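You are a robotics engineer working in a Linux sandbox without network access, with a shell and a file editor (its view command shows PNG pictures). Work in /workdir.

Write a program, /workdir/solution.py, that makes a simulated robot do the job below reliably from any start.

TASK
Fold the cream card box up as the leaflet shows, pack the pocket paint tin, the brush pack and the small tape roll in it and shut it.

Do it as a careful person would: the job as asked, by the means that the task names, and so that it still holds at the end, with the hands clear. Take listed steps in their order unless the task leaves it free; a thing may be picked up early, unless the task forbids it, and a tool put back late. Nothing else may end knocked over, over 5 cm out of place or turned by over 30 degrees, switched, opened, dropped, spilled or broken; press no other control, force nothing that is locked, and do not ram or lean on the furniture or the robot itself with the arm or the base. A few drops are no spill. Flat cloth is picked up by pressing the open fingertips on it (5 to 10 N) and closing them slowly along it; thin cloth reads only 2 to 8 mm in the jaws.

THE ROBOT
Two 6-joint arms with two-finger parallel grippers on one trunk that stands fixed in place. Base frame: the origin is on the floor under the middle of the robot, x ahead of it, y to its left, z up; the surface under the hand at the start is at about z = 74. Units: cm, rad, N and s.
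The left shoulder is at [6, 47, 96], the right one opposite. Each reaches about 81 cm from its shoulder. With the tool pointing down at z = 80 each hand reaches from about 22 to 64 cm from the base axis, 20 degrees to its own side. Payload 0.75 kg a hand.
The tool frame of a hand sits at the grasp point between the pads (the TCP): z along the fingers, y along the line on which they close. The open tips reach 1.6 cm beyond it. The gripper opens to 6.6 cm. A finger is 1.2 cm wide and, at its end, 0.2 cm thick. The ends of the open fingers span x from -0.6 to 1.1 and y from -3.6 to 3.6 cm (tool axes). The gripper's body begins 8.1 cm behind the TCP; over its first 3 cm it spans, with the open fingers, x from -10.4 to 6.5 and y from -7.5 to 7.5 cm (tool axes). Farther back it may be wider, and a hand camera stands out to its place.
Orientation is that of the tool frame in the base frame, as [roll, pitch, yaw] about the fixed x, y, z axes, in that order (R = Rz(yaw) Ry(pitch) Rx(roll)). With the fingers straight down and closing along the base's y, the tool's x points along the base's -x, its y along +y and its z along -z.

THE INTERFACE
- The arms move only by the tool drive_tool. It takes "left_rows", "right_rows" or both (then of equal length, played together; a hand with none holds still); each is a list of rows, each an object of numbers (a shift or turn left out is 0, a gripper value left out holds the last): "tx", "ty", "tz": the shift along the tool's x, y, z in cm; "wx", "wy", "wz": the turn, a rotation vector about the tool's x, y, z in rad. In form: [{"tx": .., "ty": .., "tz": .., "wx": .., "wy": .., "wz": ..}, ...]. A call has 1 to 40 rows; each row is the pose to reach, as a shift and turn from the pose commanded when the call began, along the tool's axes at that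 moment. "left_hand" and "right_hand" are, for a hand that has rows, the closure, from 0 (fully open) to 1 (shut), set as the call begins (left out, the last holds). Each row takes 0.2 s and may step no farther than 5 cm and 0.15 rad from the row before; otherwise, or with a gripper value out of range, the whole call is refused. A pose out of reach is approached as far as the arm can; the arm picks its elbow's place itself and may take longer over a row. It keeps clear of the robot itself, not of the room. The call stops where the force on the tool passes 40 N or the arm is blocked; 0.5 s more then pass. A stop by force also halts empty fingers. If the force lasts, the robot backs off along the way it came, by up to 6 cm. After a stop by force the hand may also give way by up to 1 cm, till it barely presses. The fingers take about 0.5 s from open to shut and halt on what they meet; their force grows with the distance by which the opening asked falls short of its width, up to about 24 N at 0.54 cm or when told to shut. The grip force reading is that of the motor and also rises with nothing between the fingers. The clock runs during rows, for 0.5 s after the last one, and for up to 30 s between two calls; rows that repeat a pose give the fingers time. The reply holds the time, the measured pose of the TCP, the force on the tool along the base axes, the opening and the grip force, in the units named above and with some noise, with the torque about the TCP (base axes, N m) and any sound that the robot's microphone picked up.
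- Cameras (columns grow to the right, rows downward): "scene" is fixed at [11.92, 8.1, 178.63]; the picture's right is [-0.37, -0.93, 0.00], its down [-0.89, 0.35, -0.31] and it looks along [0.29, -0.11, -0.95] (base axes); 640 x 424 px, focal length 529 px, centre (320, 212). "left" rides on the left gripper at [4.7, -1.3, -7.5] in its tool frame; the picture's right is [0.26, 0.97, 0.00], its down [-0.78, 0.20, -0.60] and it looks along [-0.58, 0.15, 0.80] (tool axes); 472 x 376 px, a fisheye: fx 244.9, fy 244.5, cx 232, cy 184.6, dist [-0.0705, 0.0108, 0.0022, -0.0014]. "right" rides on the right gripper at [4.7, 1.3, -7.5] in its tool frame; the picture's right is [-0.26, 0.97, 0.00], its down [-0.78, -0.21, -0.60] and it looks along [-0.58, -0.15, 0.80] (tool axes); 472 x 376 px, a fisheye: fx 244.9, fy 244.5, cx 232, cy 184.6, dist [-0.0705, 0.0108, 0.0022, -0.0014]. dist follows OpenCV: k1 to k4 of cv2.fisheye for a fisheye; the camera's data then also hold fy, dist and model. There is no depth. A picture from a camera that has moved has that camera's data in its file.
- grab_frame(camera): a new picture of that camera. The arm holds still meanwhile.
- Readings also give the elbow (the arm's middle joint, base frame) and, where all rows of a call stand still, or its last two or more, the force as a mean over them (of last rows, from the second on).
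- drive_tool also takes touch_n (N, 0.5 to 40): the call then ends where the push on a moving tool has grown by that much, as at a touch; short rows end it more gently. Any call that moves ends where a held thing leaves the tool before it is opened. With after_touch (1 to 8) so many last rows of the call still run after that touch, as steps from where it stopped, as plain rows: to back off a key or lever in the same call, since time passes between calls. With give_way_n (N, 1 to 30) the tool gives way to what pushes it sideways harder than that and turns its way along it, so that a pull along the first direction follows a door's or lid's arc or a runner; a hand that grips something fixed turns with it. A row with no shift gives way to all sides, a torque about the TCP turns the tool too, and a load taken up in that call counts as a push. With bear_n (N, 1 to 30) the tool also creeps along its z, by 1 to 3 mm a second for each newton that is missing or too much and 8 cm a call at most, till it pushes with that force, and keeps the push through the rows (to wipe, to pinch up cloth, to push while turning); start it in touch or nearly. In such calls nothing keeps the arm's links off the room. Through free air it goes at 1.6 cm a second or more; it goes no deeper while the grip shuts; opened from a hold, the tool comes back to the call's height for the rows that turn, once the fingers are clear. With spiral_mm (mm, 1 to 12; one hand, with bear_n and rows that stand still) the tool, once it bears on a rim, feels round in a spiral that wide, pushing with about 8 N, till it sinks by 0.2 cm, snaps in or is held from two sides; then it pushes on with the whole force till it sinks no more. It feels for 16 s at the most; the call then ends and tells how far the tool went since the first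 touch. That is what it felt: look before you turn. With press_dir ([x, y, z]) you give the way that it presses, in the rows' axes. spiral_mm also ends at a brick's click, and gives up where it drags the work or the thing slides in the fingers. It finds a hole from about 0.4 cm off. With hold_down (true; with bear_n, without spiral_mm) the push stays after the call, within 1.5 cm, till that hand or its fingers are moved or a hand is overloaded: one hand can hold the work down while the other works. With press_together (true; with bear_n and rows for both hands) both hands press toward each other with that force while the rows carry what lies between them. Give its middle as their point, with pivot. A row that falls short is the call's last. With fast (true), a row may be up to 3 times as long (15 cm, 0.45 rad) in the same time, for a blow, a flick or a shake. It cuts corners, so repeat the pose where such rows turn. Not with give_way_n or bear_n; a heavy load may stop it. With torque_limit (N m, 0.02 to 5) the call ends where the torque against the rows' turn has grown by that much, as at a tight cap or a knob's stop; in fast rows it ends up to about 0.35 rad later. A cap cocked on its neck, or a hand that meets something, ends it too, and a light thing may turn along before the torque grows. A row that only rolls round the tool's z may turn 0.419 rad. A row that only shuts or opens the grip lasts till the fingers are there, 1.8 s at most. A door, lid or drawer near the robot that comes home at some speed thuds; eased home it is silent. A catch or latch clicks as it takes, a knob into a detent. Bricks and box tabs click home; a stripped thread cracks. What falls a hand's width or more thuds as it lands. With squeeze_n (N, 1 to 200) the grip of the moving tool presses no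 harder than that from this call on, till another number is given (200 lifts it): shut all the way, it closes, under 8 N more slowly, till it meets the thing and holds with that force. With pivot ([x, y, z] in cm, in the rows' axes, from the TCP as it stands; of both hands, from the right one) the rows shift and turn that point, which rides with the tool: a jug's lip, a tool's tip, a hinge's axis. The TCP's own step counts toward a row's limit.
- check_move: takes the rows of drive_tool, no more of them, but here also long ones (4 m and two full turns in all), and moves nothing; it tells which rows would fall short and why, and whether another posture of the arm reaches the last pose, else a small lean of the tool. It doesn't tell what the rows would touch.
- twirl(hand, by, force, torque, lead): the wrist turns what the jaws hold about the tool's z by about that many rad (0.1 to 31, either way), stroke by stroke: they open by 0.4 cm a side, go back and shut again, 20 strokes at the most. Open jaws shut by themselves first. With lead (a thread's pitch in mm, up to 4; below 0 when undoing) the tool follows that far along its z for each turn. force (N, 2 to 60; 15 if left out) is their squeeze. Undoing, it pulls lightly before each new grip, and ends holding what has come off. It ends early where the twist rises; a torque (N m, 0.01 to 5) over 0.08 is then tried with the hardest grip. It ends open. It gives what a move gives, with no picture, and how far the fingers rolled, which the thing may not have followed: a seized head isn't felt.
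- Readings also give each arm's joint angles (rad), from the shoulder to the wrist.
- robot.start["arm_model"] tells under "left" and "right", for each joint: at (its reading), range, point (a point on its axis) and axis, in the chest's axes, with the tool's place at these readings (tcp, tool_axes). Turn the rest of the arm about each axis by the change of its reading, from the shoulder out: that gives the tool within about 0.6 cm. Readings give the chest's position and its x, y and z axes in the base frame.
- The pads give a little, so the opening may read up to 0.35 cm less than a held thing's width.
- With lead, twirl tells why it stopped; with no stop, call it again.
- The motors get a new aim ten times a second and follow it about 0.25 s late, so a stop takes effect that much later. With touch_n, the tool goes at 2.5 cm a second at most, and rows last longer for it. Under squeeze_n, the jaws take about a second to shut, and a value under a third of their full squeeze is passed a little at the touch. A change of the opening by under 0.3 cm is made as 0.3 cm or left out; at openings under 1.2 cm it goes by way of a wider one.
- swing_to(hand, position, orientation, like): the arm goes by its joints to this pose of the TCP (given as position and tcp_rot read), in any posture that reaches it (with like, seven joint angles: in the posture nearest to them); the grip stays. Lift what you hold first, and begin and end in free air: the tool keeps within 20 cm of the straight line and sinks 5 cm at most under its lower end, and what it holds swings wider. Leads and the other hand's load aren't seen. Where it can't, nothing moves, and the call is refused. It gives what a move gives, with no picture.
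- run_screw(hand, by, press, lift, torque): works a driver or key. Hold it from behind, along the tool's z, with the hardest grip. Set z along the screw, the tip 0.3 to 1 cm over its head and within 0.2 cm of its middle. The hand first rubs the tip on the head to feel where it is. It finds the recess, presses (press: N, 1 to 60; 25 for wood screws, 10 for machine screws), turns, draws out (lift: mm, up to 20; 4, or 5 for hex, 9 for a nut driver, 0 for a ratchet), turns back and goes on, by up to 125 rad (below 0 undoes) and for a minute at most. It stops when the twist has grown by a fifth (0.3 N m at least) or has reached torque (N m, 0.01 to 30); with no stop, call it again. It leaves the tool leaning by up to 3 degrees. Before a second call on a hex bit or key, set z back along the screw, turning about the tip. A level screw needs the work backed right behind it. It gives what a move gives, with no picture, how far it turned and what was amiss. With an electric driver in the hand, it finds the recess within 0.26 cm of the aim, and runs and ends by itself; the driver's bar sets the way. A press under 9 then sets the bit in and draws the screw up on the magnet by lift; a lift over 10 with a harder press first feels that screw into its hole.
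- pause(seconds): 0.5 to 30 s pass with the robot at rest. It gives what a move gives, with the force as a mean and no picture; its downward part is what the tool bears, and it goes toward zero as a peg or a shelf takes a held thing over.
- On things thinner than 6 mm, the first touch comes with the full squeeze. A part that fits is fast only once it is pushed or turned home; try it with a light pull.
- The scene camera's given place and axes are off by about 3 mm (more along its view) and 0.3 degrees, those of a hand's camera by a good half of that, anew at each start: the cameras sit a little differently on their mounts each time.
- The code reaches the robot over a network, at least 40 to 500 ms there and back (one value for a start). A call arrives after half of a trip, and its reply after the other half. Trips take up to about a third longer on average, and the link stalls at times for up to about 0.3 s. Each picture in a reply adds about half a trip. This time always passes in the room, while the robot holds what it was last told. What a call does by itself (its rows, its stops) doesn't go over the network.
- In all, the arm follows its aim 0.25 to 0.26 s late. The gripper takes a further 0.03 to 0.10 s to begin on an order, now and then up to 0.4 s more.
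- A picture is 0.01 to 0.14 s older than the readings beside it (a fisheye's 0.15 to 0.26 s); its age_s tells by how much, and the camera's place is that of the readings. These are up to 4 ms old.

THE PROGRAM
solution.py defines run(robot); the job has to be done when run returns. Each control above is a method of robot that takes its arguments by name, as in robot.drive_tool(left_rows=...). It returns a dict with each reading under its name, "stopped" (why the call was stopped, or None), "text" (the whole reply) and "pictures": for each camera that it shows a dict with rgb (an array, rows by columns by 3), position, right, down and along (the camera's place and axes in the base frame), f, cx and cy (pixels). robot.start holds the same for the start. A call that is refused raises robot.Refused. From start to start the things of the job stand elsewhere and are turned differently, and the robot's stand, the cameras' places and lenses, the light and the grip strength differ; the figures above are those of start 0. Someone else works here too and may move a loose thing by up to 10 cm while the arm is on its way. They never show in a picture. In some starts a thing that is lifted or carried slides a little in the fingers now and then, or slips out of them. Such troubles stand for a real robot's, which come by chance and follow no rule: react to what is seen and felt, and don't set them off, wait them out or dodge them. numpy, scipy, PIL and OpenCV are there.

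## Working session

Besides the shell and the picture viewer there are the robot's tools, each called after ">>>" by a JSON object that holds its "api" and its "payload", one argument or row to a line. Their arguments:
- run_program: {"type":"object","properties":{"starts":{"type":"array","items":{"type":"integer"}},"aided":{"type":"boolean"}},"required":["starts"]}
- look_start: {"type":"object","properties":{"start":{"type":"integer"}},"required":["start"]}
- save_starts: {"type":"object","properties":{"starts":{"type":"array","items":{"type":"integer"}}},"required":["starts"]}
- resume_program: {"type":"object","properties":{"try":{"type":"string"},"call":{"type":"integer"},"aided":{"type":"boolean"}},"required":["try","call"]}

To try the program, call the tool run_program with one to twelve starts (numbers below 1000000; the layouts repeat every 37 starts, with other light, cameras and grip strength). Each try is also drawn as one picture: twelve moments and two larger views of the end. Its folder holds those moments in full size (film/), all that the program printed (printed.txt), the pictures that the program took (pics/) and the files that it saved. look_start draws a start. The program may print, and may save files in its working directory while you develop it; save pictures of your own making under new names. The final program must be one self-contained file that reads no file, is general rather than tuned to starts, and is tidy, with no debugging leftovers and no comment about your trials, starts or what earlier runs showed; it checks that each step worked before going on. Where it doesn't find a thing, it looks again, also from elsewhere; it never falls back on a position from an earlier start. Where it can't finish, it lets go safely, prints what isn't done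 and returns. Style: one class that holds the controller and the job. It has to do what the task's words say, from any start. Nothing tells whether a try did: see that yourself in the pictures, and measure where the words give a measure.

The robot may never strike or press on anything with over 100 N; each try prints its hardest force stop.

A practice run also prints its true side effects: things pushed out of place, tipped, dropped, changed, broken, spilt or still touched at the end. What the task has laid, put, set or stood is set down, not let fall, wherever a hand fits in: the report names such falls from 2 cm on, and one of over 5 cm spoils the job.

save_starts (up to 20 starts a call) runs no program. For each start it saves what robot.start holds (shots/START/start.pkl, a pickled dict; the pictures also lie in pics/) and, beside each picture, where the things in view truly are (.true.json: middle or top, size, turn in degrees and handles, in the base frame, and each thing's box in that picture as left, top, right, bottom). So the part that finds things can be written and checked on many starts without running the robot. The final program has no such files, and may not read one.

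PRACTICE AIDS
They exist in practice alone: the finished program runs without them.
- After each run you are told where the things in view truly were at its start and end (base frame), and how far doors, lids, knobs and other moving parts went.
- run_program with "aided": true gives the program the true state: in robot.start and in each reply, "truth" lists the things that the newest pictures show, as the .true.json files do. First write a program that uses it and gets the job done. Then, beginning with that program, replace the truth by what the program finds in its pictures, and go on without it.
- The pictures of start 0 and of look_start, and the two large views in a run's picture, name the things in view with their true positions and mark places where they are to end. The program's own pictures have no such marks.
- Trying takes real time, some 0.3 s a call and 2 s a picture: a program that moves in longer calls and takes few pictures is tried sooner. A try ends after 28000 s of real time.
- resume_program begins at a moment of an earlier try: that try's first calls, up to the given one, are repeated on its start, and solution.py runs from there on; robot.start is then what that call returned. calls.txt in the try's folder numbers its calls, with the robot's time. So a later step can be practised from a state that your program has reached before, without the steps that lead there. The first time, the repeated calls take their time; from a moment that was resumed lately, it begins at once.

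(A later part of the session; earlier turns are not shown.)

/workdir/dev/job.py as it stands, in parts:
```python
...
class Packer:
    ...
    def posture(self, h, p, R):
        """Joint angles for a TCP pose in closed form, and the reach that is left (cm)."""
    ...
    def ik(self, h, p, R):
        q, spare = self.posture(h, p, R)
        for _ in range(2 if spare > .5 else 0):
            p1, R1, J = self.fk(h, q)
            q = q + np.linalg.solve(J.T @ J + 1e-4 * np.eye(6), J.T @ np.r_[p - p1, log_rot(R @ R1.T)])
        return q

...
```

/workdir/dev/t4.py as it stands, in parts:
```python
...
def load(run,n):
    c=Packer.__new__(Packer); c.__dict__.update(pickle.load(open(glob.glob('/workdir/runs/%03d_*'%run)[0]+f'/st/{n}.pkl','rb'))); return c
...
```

```bash
cd /workdir/dev; ./lg 150 190
```

```text
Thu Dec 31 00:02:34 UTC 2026
/workdir/runs/025_start13
    roll 0
#197  r 0.2,-16.6,9.7 e0.2,-1.3,4.2 F9,6,-3 g4.5 | 
#198  r 0.2,-15.5,5.9 e0.2,-0.1,0.4 F-7,-4,3 g4.5 | 
#199  r 0.3,-8.0,5.5 e0.3,0.2,1.0 F-6,-5,6 g4.5 | N=77 fr=90 nf=97 rim=31 F=78 in=24 ff=96
#200  pic right | fr=91
#201  r 0.7,-6.9,4.8 e0.7,-0.3,1.4 F-13,-18,17 g4.5 | N=79 fr=93 nf=103 rim=37 F=79 in=38 ff=103 B=40.3,2.8,0.0/5/0
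#202  pic right | in=40 B=40.3,2.9,0.0/5/0
#203  r 0.8,-6.9,4.6 e0.8,0.4,1.8 F2,-2,16 g2.7 | N=81 fr=92 nf=100 rim=18 F=81 in=80 ff=100 B=40.3,2.9,0.0/6/0
#204  r 0.8,-7.5,4.3 e0.8,-0.2,1.4 F4,-3,27 g1.6 | N=86 fr=89 nf=90 rim=31 F=86 in=114 ff=90
#205  pic right | 
#206  r 0.8,-7.5,4.2 e0.8,-0.2,1.7 F-2,-6,24 g1.5 | rim=33 right hand out of reach, approached as far as the arm can: row 2 (row 2: joint 6 at its end (1 is at the shoulder); short by 0.5 c
#207  r 0.8,-7.5,4.3 e0.8,-0.1,2.0 F3,1,23 g1.4 | rim=26 in=120 right hand out of reach, approached as far as the arm can: row 5 (row 5: joint 6 at its end (1 is at the shoulder); short by 0
#208  r 0.7,-7.8,4.4 e0.7,-0.2,2.3 F-1,-3,26 g1.3 | N=88 fr=88 rim=29 F=88 in=119 B=40.2,2.8,0.0/5/0 right hand out of reach, approached as far as the arm can: row 7 (row 7: joint 6 at its e
#209  r 0.7,-7.9,4.7 e0.7,-0.0,2.7 F-4,-6,30 g1.1 | N=89 fr=89 rim=18 F=89 in=129 right hand out of reach, approached as far as the arm can: row 9 (row 9: joint 6 at its end (1 is at the sho
#210  r 0.8,-7.9,5.2 e0.8,0.1,3.3 F-6,-9,36 g0.5 | fr=90 rim=-6 in=145 right hand out of reach, approached as far as the arm can: row 12 (row 12: joint 6 at its end (1 is at the shoulder); s
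#211  pic right | 
#212  r 0.5,-8.8,4.5 e0.5,-0.8,2.5 F5,4,12 g3.1 | fr=74 nf=110 rim=9 F=90 in=105 B=40.1,2.7,0.0/5/0
#213  r -0.3,-15.3,9.5 e-0.3,-7.2,0.6 F8,5,-4 g3.0 | N=80 fr=51 nf=79 rim=3 F=77 in=82
#214  pic right | ff=87
```

```bash
cd /workdir/dev; python3 - <<'E'
from job import *
import pickle,glob
np.set_printoptions(precision=2,suppress=True,linewidth=200)
for run,ns in (('022',(196,)),('024',(197,198,203)),('025',(197,198,204,206,210))):
  for n in ns:
    s=pickle.load(open(glob.glob(f'../runs/{run}*')[0]+f'/st/{n}.pkl','rb')); c=Packer.__new__(Packer); c.__dict__.update(s)
    print(run,n,np.array(s['last']['right_joint angles'])[[0,1,3,4,5,6]],c.ik('right',*c.aim['right']),c.posture('right',*c.aim['right'])[1].round(1))
print(c.arm['right']['range'].T)
print(pickle.load(open(glob.glob(f'../runs/025*')[0]+f'/st/206.pkl','rb'))['last']['text'][:700])
E
```

```text
022 196 [ 0.84  0.5   1.54 -0.04  0.87 -2.3 ] [ 0.83  0.47  1.55 -0.03  0.85 -2.31] 13.4
024 197 [ 0.6   0.46  1.75  0.7   0.73 -3.06] [0.53 0.57 1.81 1.01 0.7  2.84] 18.7
024 198 [ 0.72  0.59  1.58  0.65  0.69 -2.9 ] [0.68 0.67 1.63 0.98 0.65 3.01] 14.9
024 203 [ 0.73  0.6   1.57  0.67  0.67 -2.92] [0.69 0.76 1.63 0.98 0.62 3.01] 14.9
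025 197 [0.55 0.48 1.71 0.66 0.84 1.62] [0.54 0.45 1.72 0.67 0.83 1.61] 16.7
025 198 [0.53 0.56 1.81 0.99 0.7  2.86] [0.53 0.57 1.8  1.01 0.7  2.84] 18.4
025 204 [0.68 0.69 1.61 0.99 0.63 3.  ] [0.69 0.76 1.63 0.98 0.63 3.  ] 14.9
025 206 [0.69 0.69 1.6  0.93 0.63 3.06] [ 0.75  0.76  1.52  0.62  0.67 -2.91] 12.8
025 210 [0.69 0.65 1.63 0.91 0.61 3.07] [ 0.91  0.99  1.   -0.07  1.25 -2.27] 4.8
[[-3.05 -1.82  0.03 -3.05 -1.83 -3.05]
 [ 3.05  1.22  3.11  3.05  2.2   3.05]]
t: 541.6
left_position: [39.48, 12.43, 75.92]
left_tcp_rot: [3.124, 0.028, 2.327]
left_force: [0.7, 3.4, 27.2]
left_wrist_torque: [0.15, 0.05, 0.0]
left_finger_gap: 0.0
left_grasp_force: 23.8
left_joint angles: [0.808, 0.717, 0.0, 1.532, -0.023, 0.864, 0.007]
left_elbow: [22.69, 29.51, 114.69]
right_position: [41.47, -5.5, 79.54]
right_tcp_rot: [-2.497, -0.025, 0.054]
right_force: [-1.9, -6.6, 24.5]
right_wrist_torque: [-0.23, 0.13, 0.03]
right_finger_gap: 1.5
right_grasp_force: 31.1
right_joint angles: [0.691, 0.693, 0.0, 1.597, 0.925, 0.63, 3.06]
right_elbow: [24.31, -31.89, 115.29]
right hand out of reach, approached as far as the arm can: row 2 (row 2: joint 6 at its end (1 is at the sho
```

```bash
cd /workdir/dev; grep -n "" ../runs/018_start13/log.txt | sed -n '/inner/,$p' | cut -c1-150 | head -40
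```

```text
61:    inner 0 0.0 [10]
62:#88  l 0.0,4.2,2.8 e0.0,0.2,0.3 F-5,5,3 g0.0 | 
63:#89  l 0.2,3.8,1.1 e0.2,-0.2,-0.2 F-5,6,4 g0.0 | 
64:#90  l -0.2,4.0,0.7 e-0.2,-0.0,0.2 F1,-0,13 g0.0 | B=37.5,1.7,0.0/-5/0
65:#91  l -0.2,3.9,0.6 e-0.2,-0.1,0.1 F-4,1,30 g0.0 | 
66:#92  r -0.2,-16.1,2.0 e-0.2,-0.2,0.1 F-5,-6,4 g6.6 | 
67:#93  r -0.2,-16.0,0.5 e-0.2,-0.2,-0.1 F-7,-12,14 g6.6 | 
68:#94  r -0.1,-15.9,0.5 e-0.1,-0.7,-0.1 F-13,-28,24 g6.6 | 
69:#95  r -0.0,-14.9,0.5 e-0.0,0.3,0.0 F-9,-20,10 g6.2 | 
70:    pry 0 r 4.64 gap 6.20 grip 5.9
71:#96  r 0.1,-14.8,1.9 e0.1,-0.2,-0.4 F-2,-15,-6 g6.2 | fr=3 rim=6 F=76 in=6
72:    pry 17 r 4.70 gap 6.22 grip 6.2
73:#97  r 0.2,-13.8,3.9 e0.2,-0.2,0.1 F-0,-11,1 g5.2 | fr=0 rim=15 in=36 B=37.6,1.8,0.0/-5/0
74:    pry 49 r 4.51 gap 5.17 grip 4.4
75:#98  r 0.1,-13.1,4.0 e0.1,0.5,0.2 F7,2,-0 g5.1 | rim=13 F=73 in=47 ff=8
76:#99  r -0.1,-15.9,2.6 e-0.0,-0.2,-0.1 F6,9,-4 g6.6 | fr=1 rim=2 F=71 in=23
77:#100  r -0.0,-17.7,1.2 e-0.0,0.0,0.1 F1,1,5 g3.3 | fr=0 rim=0 in=18
78:#101  r 0.3,-14.2,3.1 e0.3,-0.3,0.0 F-3,-11,4 g3.4 | fr=1 rim=10 in=44 ff=9 B=37.7,1.9,0.0/-5/0
79:#102  r 0.1,-13.2,4.6 e0.1,-0.5,-0.6 F1,-3,-8 g3.3 | fr=10 rim=11 F=46 in=48 ff=18
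80:#103  r 0.0,-11.6,6.1 e0.0,-0.3,-0.3 F-2,-10,-2 g3.4 | fr=22 rim=13 F=40 in=50 ff=29
81:#104  r -0.0,-9.5,7.7 e-0.0,0.2,0.4 F-7,-14,2 g3.4 | fr=42 rim=12 F=38 in=48 ff=51
82:#105  r -0.0,-7.5,8.2 e-0.0,0.3,0.5 F-5,-13,6 g3.4 | fr=56 rim=13 F=33 in=51 ff=70
83:#106  r -0.0,-5.4,8.0 e-0.0,0.3,0.3 F-6,-11,7 g3.3 | fr=68 rim=14 F=31 in=60 ff=90
84:#107  r -0.1,-3.6,7.2 e-0.1,0.2,0.3 F-7,-11,6 g3.3 | fr=82 F=30 in=66 ff=110
85:#108  r -0.1,-3.0,6.5 e-0.1,0.4,0.5 F-4,-5,10 g3.2 | fr=86 in=77 ff=123
86:#109  r -0.1,-3.3,4.6 e-0.1,-0.1,-0.3 F-5,-7,8 g3.3 | F=45 in=111 ff=145
87:#110 wait | rim=13 F=46 in=113 fb=82
88:#111  pic right | 
89:#112  pic left | B=37.7,1.8,0.0/-5/0
90:#113  r -0.2,-11.3,6.4 e-0.2,-0.5,-0.7 F5,10,-4 g3.3 | fr=44 rim=3 F=52 in=66 ff=85
91:#114  pic right | 
92:#115  pic left | 
```

```bash
cd /workdir; ls; ls dev; wc dev/job.py
```

```text
dev
pics
runs
shots
solution.py
start0
__pycache__
a.png
cam.py
ctl.py
dv.py
fake.py
ident.py
ident2.py
ident3.py
job.py
job_v1.py
kin.py
lg
lib.py
m0.png
m1.png
m2.png
mont.py
show.py
t1.py
t10.py
t11.py
t12.py
t13.py
t14.py
t2.py
t3.py
t4.py
t5.py
t6.py
t7.py
t8.py
t9.py
tab.py
vz.py
  722  6256 44355 dev/job.py
```

```bash
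cd /workdir; sed -n 1,420p dev/job.py
```

```text
import itertools
import numpy as np, cv2
from scipy.ndimage import map_coordinates
from scipy.spatial.transform import Rotation

HANDS = ('left', 'right')
def vec(*a): return np.array(a, float)
U, V, W = np.eye(3)
def unit(a): return a / (np.linalg.norm(a) + 1e-12)
def turn(axis, deg):
    x, y, z = axis; k = np.array([[0, -z, y], [z, 0, -x], [-y, x, 0]]); t = np.radians(deg)
    return np.eye(3) + np.sin(t) * k + (1 - np.cos(t)) * k @ k
def log_rot(R): return Rotation.from_matrix(R).as_rotvec()
def exp_rot(w): return Rotation.from_rotvec(w).as_matrix()
def upright(y): return np.column_stack([np.cross(y, -W), y, -W])
def lean(toward, deg): return turn(np.cross(W, toward), deg)
def heading(deg): return turn(W, deg) @ U
def sind(a): return np.sin(np.radians(a))
def cosd(a): return np.cos(np.radians(a))

TIP = vec(.25, 0, 1.6)
CORNERS = np.array([[.93, -3.37, 1.5], [.93, 3.37, 1.5]])
PLAY = vec(2.2, 20.5, 7, 3.5, 5, 5) * 1e-3
STIFFNESS = vec(150, 200, 218, 45, 48, 20)
# balls (x, y, z, radius) in tool axes
FINGER = np.array([[.3, .3, .8, .55], [.3, .7, -.6, .9], [.4, 1.2, -2.4, 1.4], [.5, 1.7, -4.8, 2.0], [.5, 2.1, -7.6, 2.3]])
BODY = np.array([[x, y, -10.5, 2.3] for x in (-1.2, 1.2) for y in (-5.4, -1.8, 1.8, 5.4)] + [[5, 1, -8, 1.7], [5, -1, -8, 1.7], [-4.5, 0, -12.5, 2.4],
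                [-8, 0, -11.3, 3.1], [0, 0, -15, 3.6], [0, 0, -20, 4.]])

def mirrored(half): return half + [(-u, v) for u, v in half[::-1]]
def make_panels():
    """name: (parent, point on the hinge, outward direction, outline), all in the flat blank"""
    p = {'base': (None, None, None, mirrored([(8.65, -8.15), (8.65, 8.15)])),
         'front': ('base', (0, -8.15), -V, mirrored([(8.75, -13.06), (8.75, -8.15)])),
         'rim': ('front', (0, -13.06), -V, mirrored([(8.4, -13.76), (8.4, -13.06)])),
         'inner': ('rim', (0, -13.76), -V, mirrored([(3, -18.4), (3.2, -18.7), (6.2, -18.7), (6.4, -18.4), (8.15, -18.4), (8.3, -13.76)])),
         'back': ('base', (0, 8.15), V, mirrored([(8.75, 8.15), (8.75, 13.06)])),
         'lid': ('back', (0, 13.06), V, mirrored([(8.3, 13.06), (8.3, 28.4)])),
         'flap': ('lid', (0, 28.4), V, mirrored([(7.8, 28.4), (6.65, 32.58)]))}
    for name, s in (('near', -1), ('far', 1)):
        def side(points): return [(s * u, v) for u, v in points][::s]
        p[name] = ('base', (s * 8.65, 0), s * U, side([(8.65, -7.82), (13.6, -7.82), (13.6, 7.82), (8.65, 7.82)]))
        p[name + ' front ear'] = (name, (s * 11, -7.82), -V, side([(8.9, -13.8), (12.4, -13.8), (13.45, -11.8), (13.45, -7.82), (8.9, -7.82)]))
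        p[name + ' back ear'] = (name, (s * 11, 7.82), V, side([(8.9, 7.82), (13.45, 7.82), (13.45, 11.5), (12.4, 13.5), (8.9, 13.5)]))
        p[name + ' wing'] = ('lid', (s * 8.2, 21), s * U, side([(8.3, 13.85), (9.3, 14.2), (10.3, 15.05), (11.3, 16.4), (12.33, 18.35), (12.33, 26.3), (8.3, 27.8)]))
    return p
PANELS = make_panels()
HINGES = list(PANELS)[1:]
def lineage(name): return [name] + lineage(PANELS[name][0]) if PANELS[name][0] else []
CARRIES = np.array([[n in lineage(m) for n in HINGES] for m in PANELS])

def make_edges():
    """Points along the panels' outlines: panel number, point, tangent, outward normal, and whether the card is cut there."""
    rows = []
    for i, name in enumerate(PANELS):
        outline = np.array(PANELS[name][3]); others = [np.float32(PANELS[n][3]) for n in PANELS if n != name]
        for a, b in zip(outline, np.roll(outline, -1, 0)):
            t = unit(b - a); n = t[::-1] * [1, -1]
            if cv2.pointPolygonTest(np.float32(outline), tuple((a + b) / 2 + n * .05), False) > 0: n = -n
            for s in np.arange(.4, np.linalg.norm(b - a) - .3, .5):
                p = a + t * s
                rows.append([i, *p, .15, *t, 0, *n, 0, all(cv2.pointPolygonTest(o, tuple(p + n * .02), False) < 0 for o in others)])
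    rows = np.array(rows)
    return rows[:, 0].astype(int), rows[:, 1:4], rows[:, 4:7], rows[:, 7:10], rows[:, 10] > 0
EDGES = make_edges()

def hull_planes(outline):
    hull = cv2.convexHull(np.float32(outline))[:, 0]; t = np.roll(hull, -1, 0) - hull
    n = t[:, ::-1] * [1, -1] / np.linalg.norm(t, axis=1)[:, None]
    return n, (n * hull).sum(1)
HULLS = [hull_planes(p[3]) for p in PANELS.values()]

# what the estimate holds: joint offsets, cameras' seats, the joints' slack in one picture, the box's place, its hinges
JOINTS = {'left': slice(0, 6), 'right': slice(6, 12)}
SEAT = {'left': slice(12, 18), 'right': slice(18, 24), 'scene': slice(24, 30)}
SLACK, PLACE, FOLDS = slice(30, 36), slice(36, 39), slice(39, 39 + len(HINGES))

class Failed(Exception): pass

class Packer:
    def __init__(self, robot):
        self.robot = robot
        self.last = dict(robot.start)
        self.arm = {}
        for h in HANDS:
            m = robot.start['arm_model'][h]
            used = [i for i, r in enumerate(m['range']) if r[1] > r[0]]
            axes = np.array(m['axis'])[used]
            chest = np.array(robot.start['chest position'])
            self.arm[h] = dict(used=used, at=np.array(m['at'])[used], range=np.array(m['range'])[used],
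                               point=np.array(m['point'])[used] + chest, axis=axes / np.linalg.norm(axes, axis=1)[:, None],
                               tcp=np.array(m['tcp']) + chest, R=Rotation.from_matrix(np.array(m['tool_axes']).T).as_matrix())
        self.x = np.zeros(FOLDS.stop)
        self.P = np.diag(np.r_[[.02, .02, .02, .04, .04, .04] * 2, [.15, .15, .25, .004, .004, .004] * 2, .3, .3, .6, [.006] * 3, np.zeros(9 + len(HINGES))] ** 2)
        self.mount = {}
        for h in HANDS:
            (p, R), (eye, axes) = self.read(h), self.given(robot.start['pictures'][h])
            self.mount[h] = R.T @ (eye - p), R.T @ axes
        self.aim = {h: (self.read(h)[0], upright(V)) for h in HANDS}
        self.bias, self.trims = {h: np.zeros(6) for h in HANDS}, {h: 0 for h in HANDS}
        self.goal = {h: self.tip(h) for h in HANDS}
        self.way = {h: np.zeros(6) for h in HANDS}
        self.push = {h: np.zeros(3) for h in HANDS}
        self.table = 74.
        self.blocks = []

    # ---- arm model
    def fk(self, h, q):
        a = self.arm[h]; R = np.eye(3); t = np.zeros(3); points = []; axes = []
        for point, axis, dq in zip(a['point'], a['axis'], q - a['at']):
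            points.append(R @ point + t); axes.append(R @ axis)
            step = turn(axis, np.degrees(dq)); t = t + R @ (point - step @ point); R = R @ step
        p = R @ a['tcp'] + t
        return p, R @ a['R'], np.vstack([np.cross(axes, p - np.array(points)).T, np.array(axes).T])

    def posture(self, h, p, R):
        """Joint angles for a TCP pose in closed form, and the reach that is left (cm)."""
        a = self.arm[h]; shoulder, elbow, wrist = a['point'][[1, 2, 4]]
        upper, fore = np.linalg.norm(elbow - shoulder), np.linalg.norm(wrist - elbow)
        def angles(w, R):
            d = w - shoulder; r = min(np.linalg.norm(d), upper + fore - .3)
            waist = np.arctan2(d[1], d[0]); out = heading(np.degrees(waist)); across = np.cross(W, out)
            rise = np.arctan2(d[2], np.hypot(d[0], d[1])) + np.arccos(np.clip((upper**2 + r * r - fore**2) / (2 * upper * r), -1, 1))
            bend = np.arccos(np.clip((r * r - upper**2 - fore**2) / (2 * upper * fore), -1, 1))
            f = out * np.cos(rise - bend) + W * np.sin(rise - bend); pitch = unit(np.cross(f, R[:, 2]))
            return (vec(waist, -rise, bend, np.arctan2(np.cross(across, pitch) @ f, across @ pitch), np.arccos(np.clip(f @ R[:, 2], -1, 1)),
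                        np.arctan2(np.cross(pitch, R[:, 1]) @ R[:, 2], pitch @ R[:, 1])), np.array([W, across, across, f, pitch, R[:, 2]]))
        w = p + R @ a['R'].T @ (wrist - a['tcp'])
        home, axes = angles(wrist, a['R'])
        return a['at'] + (angles(w, R)[0] - home) * np.sign((axes * a['axis']).sum(1)), upper + fore - np.linalg.norm(w - shoulder)

    def ik(self, h, p, R):
        q, spare = self.posture(h, p, R)
        for _ in range(2 if spare > .5 else 0):
            p1, R1, J = self.fk(h, q)
            q = q + np.linalg.solve(J.T @ J + 1e-4 * np.eye(6), J.T @ np.r_[p - p1, log_rot(R @ R1.T)])
        return q

    def read(self, h):
        return np.array(self.last[h + '_position']), Rotation.from_euler('xyz', self.last[h + '_tcp_rot']).as_matrix()

    def joints(self, h): return self.ik(h, *self.read(h)) + self.x[JOINTS[h]]

    def tip(self, h):
        p, R, _ = self.fk(h, self.joints(h))
        return p + R @ TIP, R

    def gap(self, h): return self.last[h + '_finger_gap']

    # ---- motion
    def call(self, name, **args):
        reply = getattr(self.robot, name)(**args)
        self.last.update(reply)
        return reply

    @staticmethod
    def between(a, b, n):
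        w = log_rot(a[1].T @ b[1])
        return [(a[0] + (b[0] - a[0]) * i / n, a[1] @ exp_rot(w * i / n)) for i in range(1, n + 1)]

    @staticmethod
    def steps(a, b, shift, angle):
        return int(max(np.linalg.norm(b[0] - a[0]) / shift, np.linalg.norm(log_rot(a[1].T @ b[1])) / angle) - 1e-6) + 1

    def lead(self, h, q, way, force):
        """How far the joints' aim has to lie ahead of q for friction, weight and the force that the hand is to exert."""
        J = self.fk(h, q)[2]; stretch = np.hypot(*J[:2, 0]) / 10 - 5.2
        return way * (PLAY + vec(0, .002, 0, 0, 0, 0) * stretch) + self.bias[h] - vec(0, .005, 0, 0, 0, 0) * stretch + J[:3].T @ force / 100 / STIFFNESS

    def trim(self, h):
        """Learn the joints' standing error from a slow move that ended in free air."""
        q = self.joints(h); self.trims[h] += 1
        error = self.ik(h, *self.aim[h]) + self.x[JOINTS[h]] - q - self.lead(h, q, self.way[h], np.zeros(3))
        self.note('trim', h, np.round(error * 1e3), np.round(self.bias[h] * 1e3))
        self.bias[h] += np.clip(error / min(self.trims[h], 4), -.03 / self.trims[h] - .002, .03 / self.trims[h] + .002)

    def move(self, h, poses, step=3., swing=.12, push=None, rows=1, grip=None, ease=0, **options):
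        """Lead the fingertips through poses, allowing for the joints' play and for the push wanted at the end."""
        path = [self.goal[h]]
        for pose in poses:
            if pose is not poses[-1] and self.steps(path[-1], pose, .05, .003) == 1: continue
            path += self.between(path[-1], pose, max(rows, self.steps(path[-1], pose, step, swing)))
        for _ in range(ease): path.insert(-1, self.between(path[-2], path[-1], 2)[0])
        qs = [self.joints(h)] + [self.ik(h, p - R @ TIP, R) for p, R in path[1:]]
        force = np.zeros(3) if push is None else push
        way, mark, aims = self.way[h].copy(), qs[0].copy(), [self.aim[h]]
        for i, q in enumerate(qs):
            ahead = qs[min(i + 1, len(qs) - 1)]
            moved = np.abs(ahead - mark) > vec(1, 1, 1.5, 3, 3, 5) * 1e-3
            way[moved] = np.sign(ahead - mark)[moved]; mark[moved] = ahead[moved]
            f = self.push[h] + (force - self.push[h]) * i / (len(qs) - 1)
            aim = self.fk(h, q - self.x[JOINTS[h]] + self.lead(h, q, way, f))[:2]
            aims += self.between(aims[-1], aim, self.steps(aims[-1], aim, 4.8, .145))
        self.way[h], self.push[h], self.goal[h] = way, force, path[-1]
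        if grip is not None: options[h + '_hand'] = float(np.clip(1 - grip / 6.6, 0, 1))
        for i in range(1, len(aims), 40):
            p0, R0 = self.aim[h]
            table = [dict(zip(('tx', 'ty', 'tz', 'wx', 'wy', 'wz'), map(float, np.r_[R0.T @ (p - p0), log_rot(R0.T @ R)]))) for p, R in aims[i:i + 40]]
            self.aim[h] = aims[i:i + 40][-1]
            if self.call('drive_tool', **{h + '_rows': table}, **options)['stopped']:
                self.aim[h], self.goal[h], self.way[h], self.push[h] = self.read(h), self.tip(h), np.zeros(6), np.zeros(3)
                return False
        return True

    def go(self, h, p, R=None, **options):
        return self.move(h, [(p, self.goal[h][1] if R is None else R)], **options)

    def shift(self, h, d, **options): return self.go(h, self.goal[h][0] + d, **options)

    def grip(self, h, gap, rows=4, **options):
        push = self.push[h] if self.push[h].any() else None
        return self.shift(h, 0, grip=gap, rows=rows, push=push, **options)

    def travel(self, h, p, R, height=9., **options):
        """Back out along the fingers to a height over the table, swing across clear of the other hand, and go in along the fingers."""
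        p0, R0 = self.goal[h]
        routes = []
        for extra, aside, early in itertools.product((0, 6, 12), (0, 9, 18), (1, .4, 2.5)):
            a, b = (self.reachable(h, x + r[:, 2] * max(self.table + height + extra - x[2], 0) / min(r[2, 2], -.6), r) for x, r in ((p0, R0), (p, R)))
            routes.append((extra + aside * .8 + 2 * (early != 1), lambda a=a, b=b, aside=aside, early=early: self.route(h, a, R0, b, R, aside, early), None))
        other = self.hand_balls(HANDS[h == 'left'])
        score, poses, _ = self.ranked(h, routes, max(self.gap(h), options.get('grip', 0)), enough=1., avoid=other, panels=self.standing())[0]
        if score > 12: self.note('travel', h, round(score))
        return self.move(h, poses + [(p, R)], step=4., swing=.14, ease=3, **options)

    def route(self, h, a, Ra, b, Rb, aside, early):
        qa, qb = self.ik(h, a - Ra @ TIP, Ra), self.ik(h, b - Rb @ TIP, Rb)
        n = int(max((np.linalg.norm(b - a) + 2 * aside) / 4, np.abs(qb - qa).max() / .2)) + 1
        poses = [(a, Ra)]
        for t in np.arange(1, n) / n:
            R = self.fk(h, qa + (qb - qa) * t**early)[1]
            poses.append((self.reachable(h, a + (b - a) * t + self.toward(h, b) * aside * np.sin(np.pi * t), R), R))
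        return poses + [(b, Rb)]

    def park(self, h, **options):
        """Out of the other hand's way, on the hand's own side."""
        s = 1 if h == 'left' else -1
        p = vec(32, np.clip(self.O[1] + s * 27, -40, 42), self.table + 16)
        if np.linalg.norm(p - self.goal[h][0]) < 3: return
        self.travel(h, p, lean(s * V, 10) @ upright(heading(90 - s * 45)), **options)

    def reachable(self, h, p, R):
        short = 2.3 - self.posture(h, p - R @ TIP, R)[1]
        return p + max(short, 0) * unit((self.arm[h]['point'][1] - p + 21 * R[:, 2]) * vec(1, 1, 0))

    # ---- room
    def balls(self, p, R, gap):
        b = np.vstack([FINGER + [0, gap / 2, 0, 0], (FINGER + [0, gap / 2, 0, 0]) * [1, -1, 1, 1], BODY])
        return np.column_stack([p + (b[:, :3] - TIP) @ R.T, b[:, 3]])

    def arm_balls(self, h):
        p, R = self.goal[h]; shoulder = self.arm[h]['point'][1]; wrist, elbow = p - 21 * R[:, 2], np.array(self.last[h + '_elbow'])
        return np.column_stack([np.vstack([np.linspace(wrist, elbow, 9), np.linspace(elbow, shoulder, 7)]), np.full(16, 5.)])

    def hand_balls(self, h): return self.balls(*self.goal[h], self.gap(h))

    def margin(self, h, poses, gap, avoid=None, panels=()):
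        """The least room (cm) that the poses leave: to the end of reach, joint stops, furniture, panels and the balls avoid."""
        least = 9.
        low, high = self.arm[h]['range'].T
        for p, R, *_ in poses:
            q, spare = self.posture(h, p - R @ TIP, R)
            least = min(least, spare - 1.2, 10 * (min((q - low).min(), (high - q).min(), q[4] - .25) - .05))
        if least < -3: return least
        b = np.stack([self.balls(*(*pose, gap)[:3]) for pose in poses])
        least = min(least, (b[:, 10:, 2] - b[:, 10:, 3]).min() - self.table, (b[:, [4, 9], 2] - 2.3).min() - self.table + 1)
        b = b.reshape(-1, 4)
        for centre, axes, half in self.blocks + [self.panel_block(n) for n in panels]:
            d = np.abs((b[:, :3] - centre) @ axes) - half
            least = min(least, (np.linalg.norm(np.maximum(d, 0), axis=1) + np.minimum(d.max(1), 0) - b[:, 3]).min() + (.5 if half[2] < .2 else 0))
        if avoid is not None:
            least = min(least, (np.linalg.norm(b[:, None, :3] - avoid[:, :3], axis=2) - b[:, None, 3] - avoid[:, 3]).min())
        return least

    def ranked(self, h, options, gap, keep=1, enough=1.5, **room):
        """options are (cost, poses, tag); gives the best as (cost with a penalty for lack of room, poses, tag)."""
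        best = []
        for cost, poses, tag in sorted(options, key=lambda o: o[0]):
            if len(best) == keep and cost > best[-1][0]: break
            if callable(poses): poses = poses()
            m = self.margin(h, poses, gap, **room)
            best = sorted(best + [(cost + 15 * max(0, enough - m) + 60 * max(0, -m), poses, tag)], key=lambda o: o[0])[:keep]
        return best

    def toward(self, h, p): return unit((self.arm[h]['point'][1] - p) * vec(1, 1, 0))

    def attitudes(self, h, p, leans=(0, 12, 24, 34, 44)):
        """(cost, R) of the ways a shut hand may stand over a point."""
        home = self.toward(h, p)
        for deg in leans:
            for side in (0, 30, -30, 60, -60, 90, -90) if deg else (0,):
                for roll in (0, 45, -45, 90, -90, 135, -135):
                    yield deg * .6 + abs(side) * .06 + abs(roll) * .05, lean(turn(W, side) @ home, deg) @ upright(turn(W, roll - 90) @ home)

    def standing(self, *but): return [n for n in PANELS if n not in but and self.panel_block(n)[0][2] > self.table + .6]

    def team(self, work, gap, spots, panels=None, clear=()):
        """work: {hand: options}; spots(tag): (cost, u, v) where the other hand may hold the card down. Gives both hands' parts."""
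        best = None
        panels = self.standing() if panels is None else panels
        options = sorted([(*o, h) for h in work for o in self.ranked(h, work[h], gap, keep=6, panels=clear)], key=lambda o: o[0])
        for cost, poses, tag, h in options:
            if best and cost + 10 > best[0]: break
            other = HANDS[h == 'left']
            holds = [(c + extra, [(self.at(u, v, .3), R)], (u, v)) for extra, u, v in spots(tag) for c, R in self.attitudes(other, self.at(u, v))]
            c, hold, spot = self.ranked(other, holds, 0, avoid=np.vstack([self.balls(*(*pose, gap)[:3]) for pose in poses]), panels=panels)[0]
            if not best or cost + c < best[0]: best = cost + c, h, tag, other, hold[0], cost, spot
        self.note('team', best[1], round(best[5]), round(best[0] - best[5]), best[6], 'lean', np.round(self.B.T @ -best[4][1][:, 2], 2))
        return best[1:5]

    def hold(self, h, p, R, force=20):
        p = p + W * (.5 * abs(R[2, 0]) + .2 * abs(R[2, 1]))
        self.travel(h, p + 2 * W, R, grip=0, squeeze_n=200)
        self.go(h, p + W * .8, step=.6)
        self.go(h, p, step=.3, push=-3 * W)
        self.shift(h, 0, push=-force * W, rows=3)

    def look(self, h): pass

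    def settle(self, h, d, **options):
        """A slow move through free air that ends at rest."""
        if self.shift(h, d, step=.4, ease=2, **options): self.trim(h)

    def let_go(self, h):
        self.shift(h, 1. * W, step=.3)

    def note(self, *a): pass

    # ---- box model
    @property
    def O(self): return vec(*self.x[PLACE][:2], self.table)

    @property
    def B(self): return turn(W, np.degrees(self.x[PLACE][2]))

    @property
    def angle(self): return dict(zip(HINGES, np.degrees(self.x[FOLDS])))

    def at(self, u, v, w=0.): return self.O + self.B @ vec(u, v, w)

    def doubt(self, where, spread):
        """Forget how part of the estimate hangs together with the rest."""
        index = np.arange(len(self.x))[where]
        self.P[index, :] = 0; self.P[:, index] = 0; self.P[index, index] = np.square(spread)

    def placed(self, name, angles=None):
        """Rotation and shift that carry a panel from the flat blank to its place in the box frame."""
        parent, hinge, out, _ = PANELS[name]
        if parent is None: return np.eye(3), np.zeros(3)
        angles = angles or self.angle
        R, t = self.placed(parent, angles); own = turn(np.cross(out, W), angles[name]); pivot = vec(*hinge, .15)
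        return R @ own, t + R @ (pivot - own @ pivot)

    def panel_block(self, name):
        R, t = self.placed(name); outline = np.array(PANELS[name][3]); lo, hi = outline.min(0), outline.max(0)
        return self.at(*(R @ vec(*(lo + hi) / 2, .15) + t)), self.B @ R, vec(*(hi - lo) / 2, .15)

    def frames(self, angles=None):
        """Every panel's rotation and shift from the flat blank to the base frame."""
        angles, O, B = angles or self.angle, self.O, self.B
        own = [self.placed(n, angles) for n in PANELS]
        return np.array([B @ R for R, _ in own]), np.array([O + B @ t for _, t in own])

    # ---- seeing
    @staticmethod
    def given(picture):
        u, _, v = np.linalg.svd(np.column_stack([picture['right'], picture['down'], picture['along']]))
        return np.array(picture['position'], float), u @ v

    def view(self, name, picture=None):
        picture = picture or self.call('grab_frame', camera=name)['pictures'][name]
        rgb = np.float32(picture['rgb']) + 4
        view = dict(picture, name=name, pose=self.given(picture), shade=cv2.GaussianBlur(np.log(rgb.mean(2)), (0, 0), .7),
                    warmth=cv2.GaussianBlur(np.log(rgb[..., 0] / rgb[..., 2]), (0, 0), 1.))
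        view['black'] = np.percentile(view['shade'], 96) - 1.2
        view['robot'] = np.vstack([self.hand_balls(h)[:10] * [1, 1, 1, 1.15] if h == name else np.vstack([self.hand_balls(h), self.arm_balls(h)]) for h in HANDS])
        if name in HANDS:
            R = view['pose'][1] @ self.mount[name][1].T
            view['q'] = self.ik(name, view['pose'][0] - R @ self.mount[name][0], R)
        return view

    def eye(self, view):
        """Where the camera truly stood, by the present estimate."""
        name, (p, R) = view['name'], view['pose']
        if name in HANDS:
            (p0, R0, _), (p1, R1, _) = self.fk(name, view['q']), self.fk(name, view['q'] + self.x[JOINTS[name]] + self.x[SLACK])
            p, R = p1 + R1 @ R0.T @ (p - p0), R1 @ R0.T @ R
        seat = self.x[SEAT[name]]
        return p + R @ seat[:3], R @ exp_rot(seat[3:])

    @staticmethod
    def project(view, eye, points):
        d = (points - eye[0]) @ eye[1]
        if view.get('model') == 'fisheye':
            r = np.hypot(d[..., 0], d[..., 1]) + 1e-9; a = np.minimum(np.arctan2(r, d[..., 2]), 1.5)
            scale = a * np.polyval([*view['dist'][::-1], 1], a * a) / r
        else:
            scale = 1 / np.maximum(d[..., 2], 1e-3)
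        return d[..., :2] * scale[..., None] * [view['f'], view.get('fy', view['f'])] + [view['cx'], view['cy']]

    @staticmethod
    def sample(image, pixels): return map_coordinates(image, [pixels[..., 1], pixels[..., 0]], order=1, mode='nearest')

    @staticmethod
    def first_hit(frames, origin, points):
        """How far along the rays to points (1 is at the point) the card is first met."""
        nearest = np.full(len(points), np.inf)
        for R, t, (normals, limits) in zip(*frames, HULLS):
            o = R.T @ (origin - t); d = (points - origin) @ R
            s = (.15 - o[2]) / (d[:, 2] + 1e-9)
            hit = (s > 0) & ((o[:2] + d[:, :2] * s[:, None]) @ normals.T < limits).all(1)
            nearest[hit] = np.minimum(nearest, s)[hit]
        return nearest

    def outline(self, view, angles=None, only=None):
        """The card's edges that the view should show: panel, point in the blank, pixel, normal in the picture, and whether it stands clear of other card."""
        eye, frames = self.eye(view), self.frames(angles)
        panel, point, tangent, normal, cut = EDGES if only is None else (e[only[EDGES[0]]] for e in EDGES)
        R = frames[0][panel]; X = np.einsum('nij,nj->ni', R, point) + frames[1][panel]
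        ray = X - eye[0]; depth = np.linalg.norm(ray, axis=1)
```

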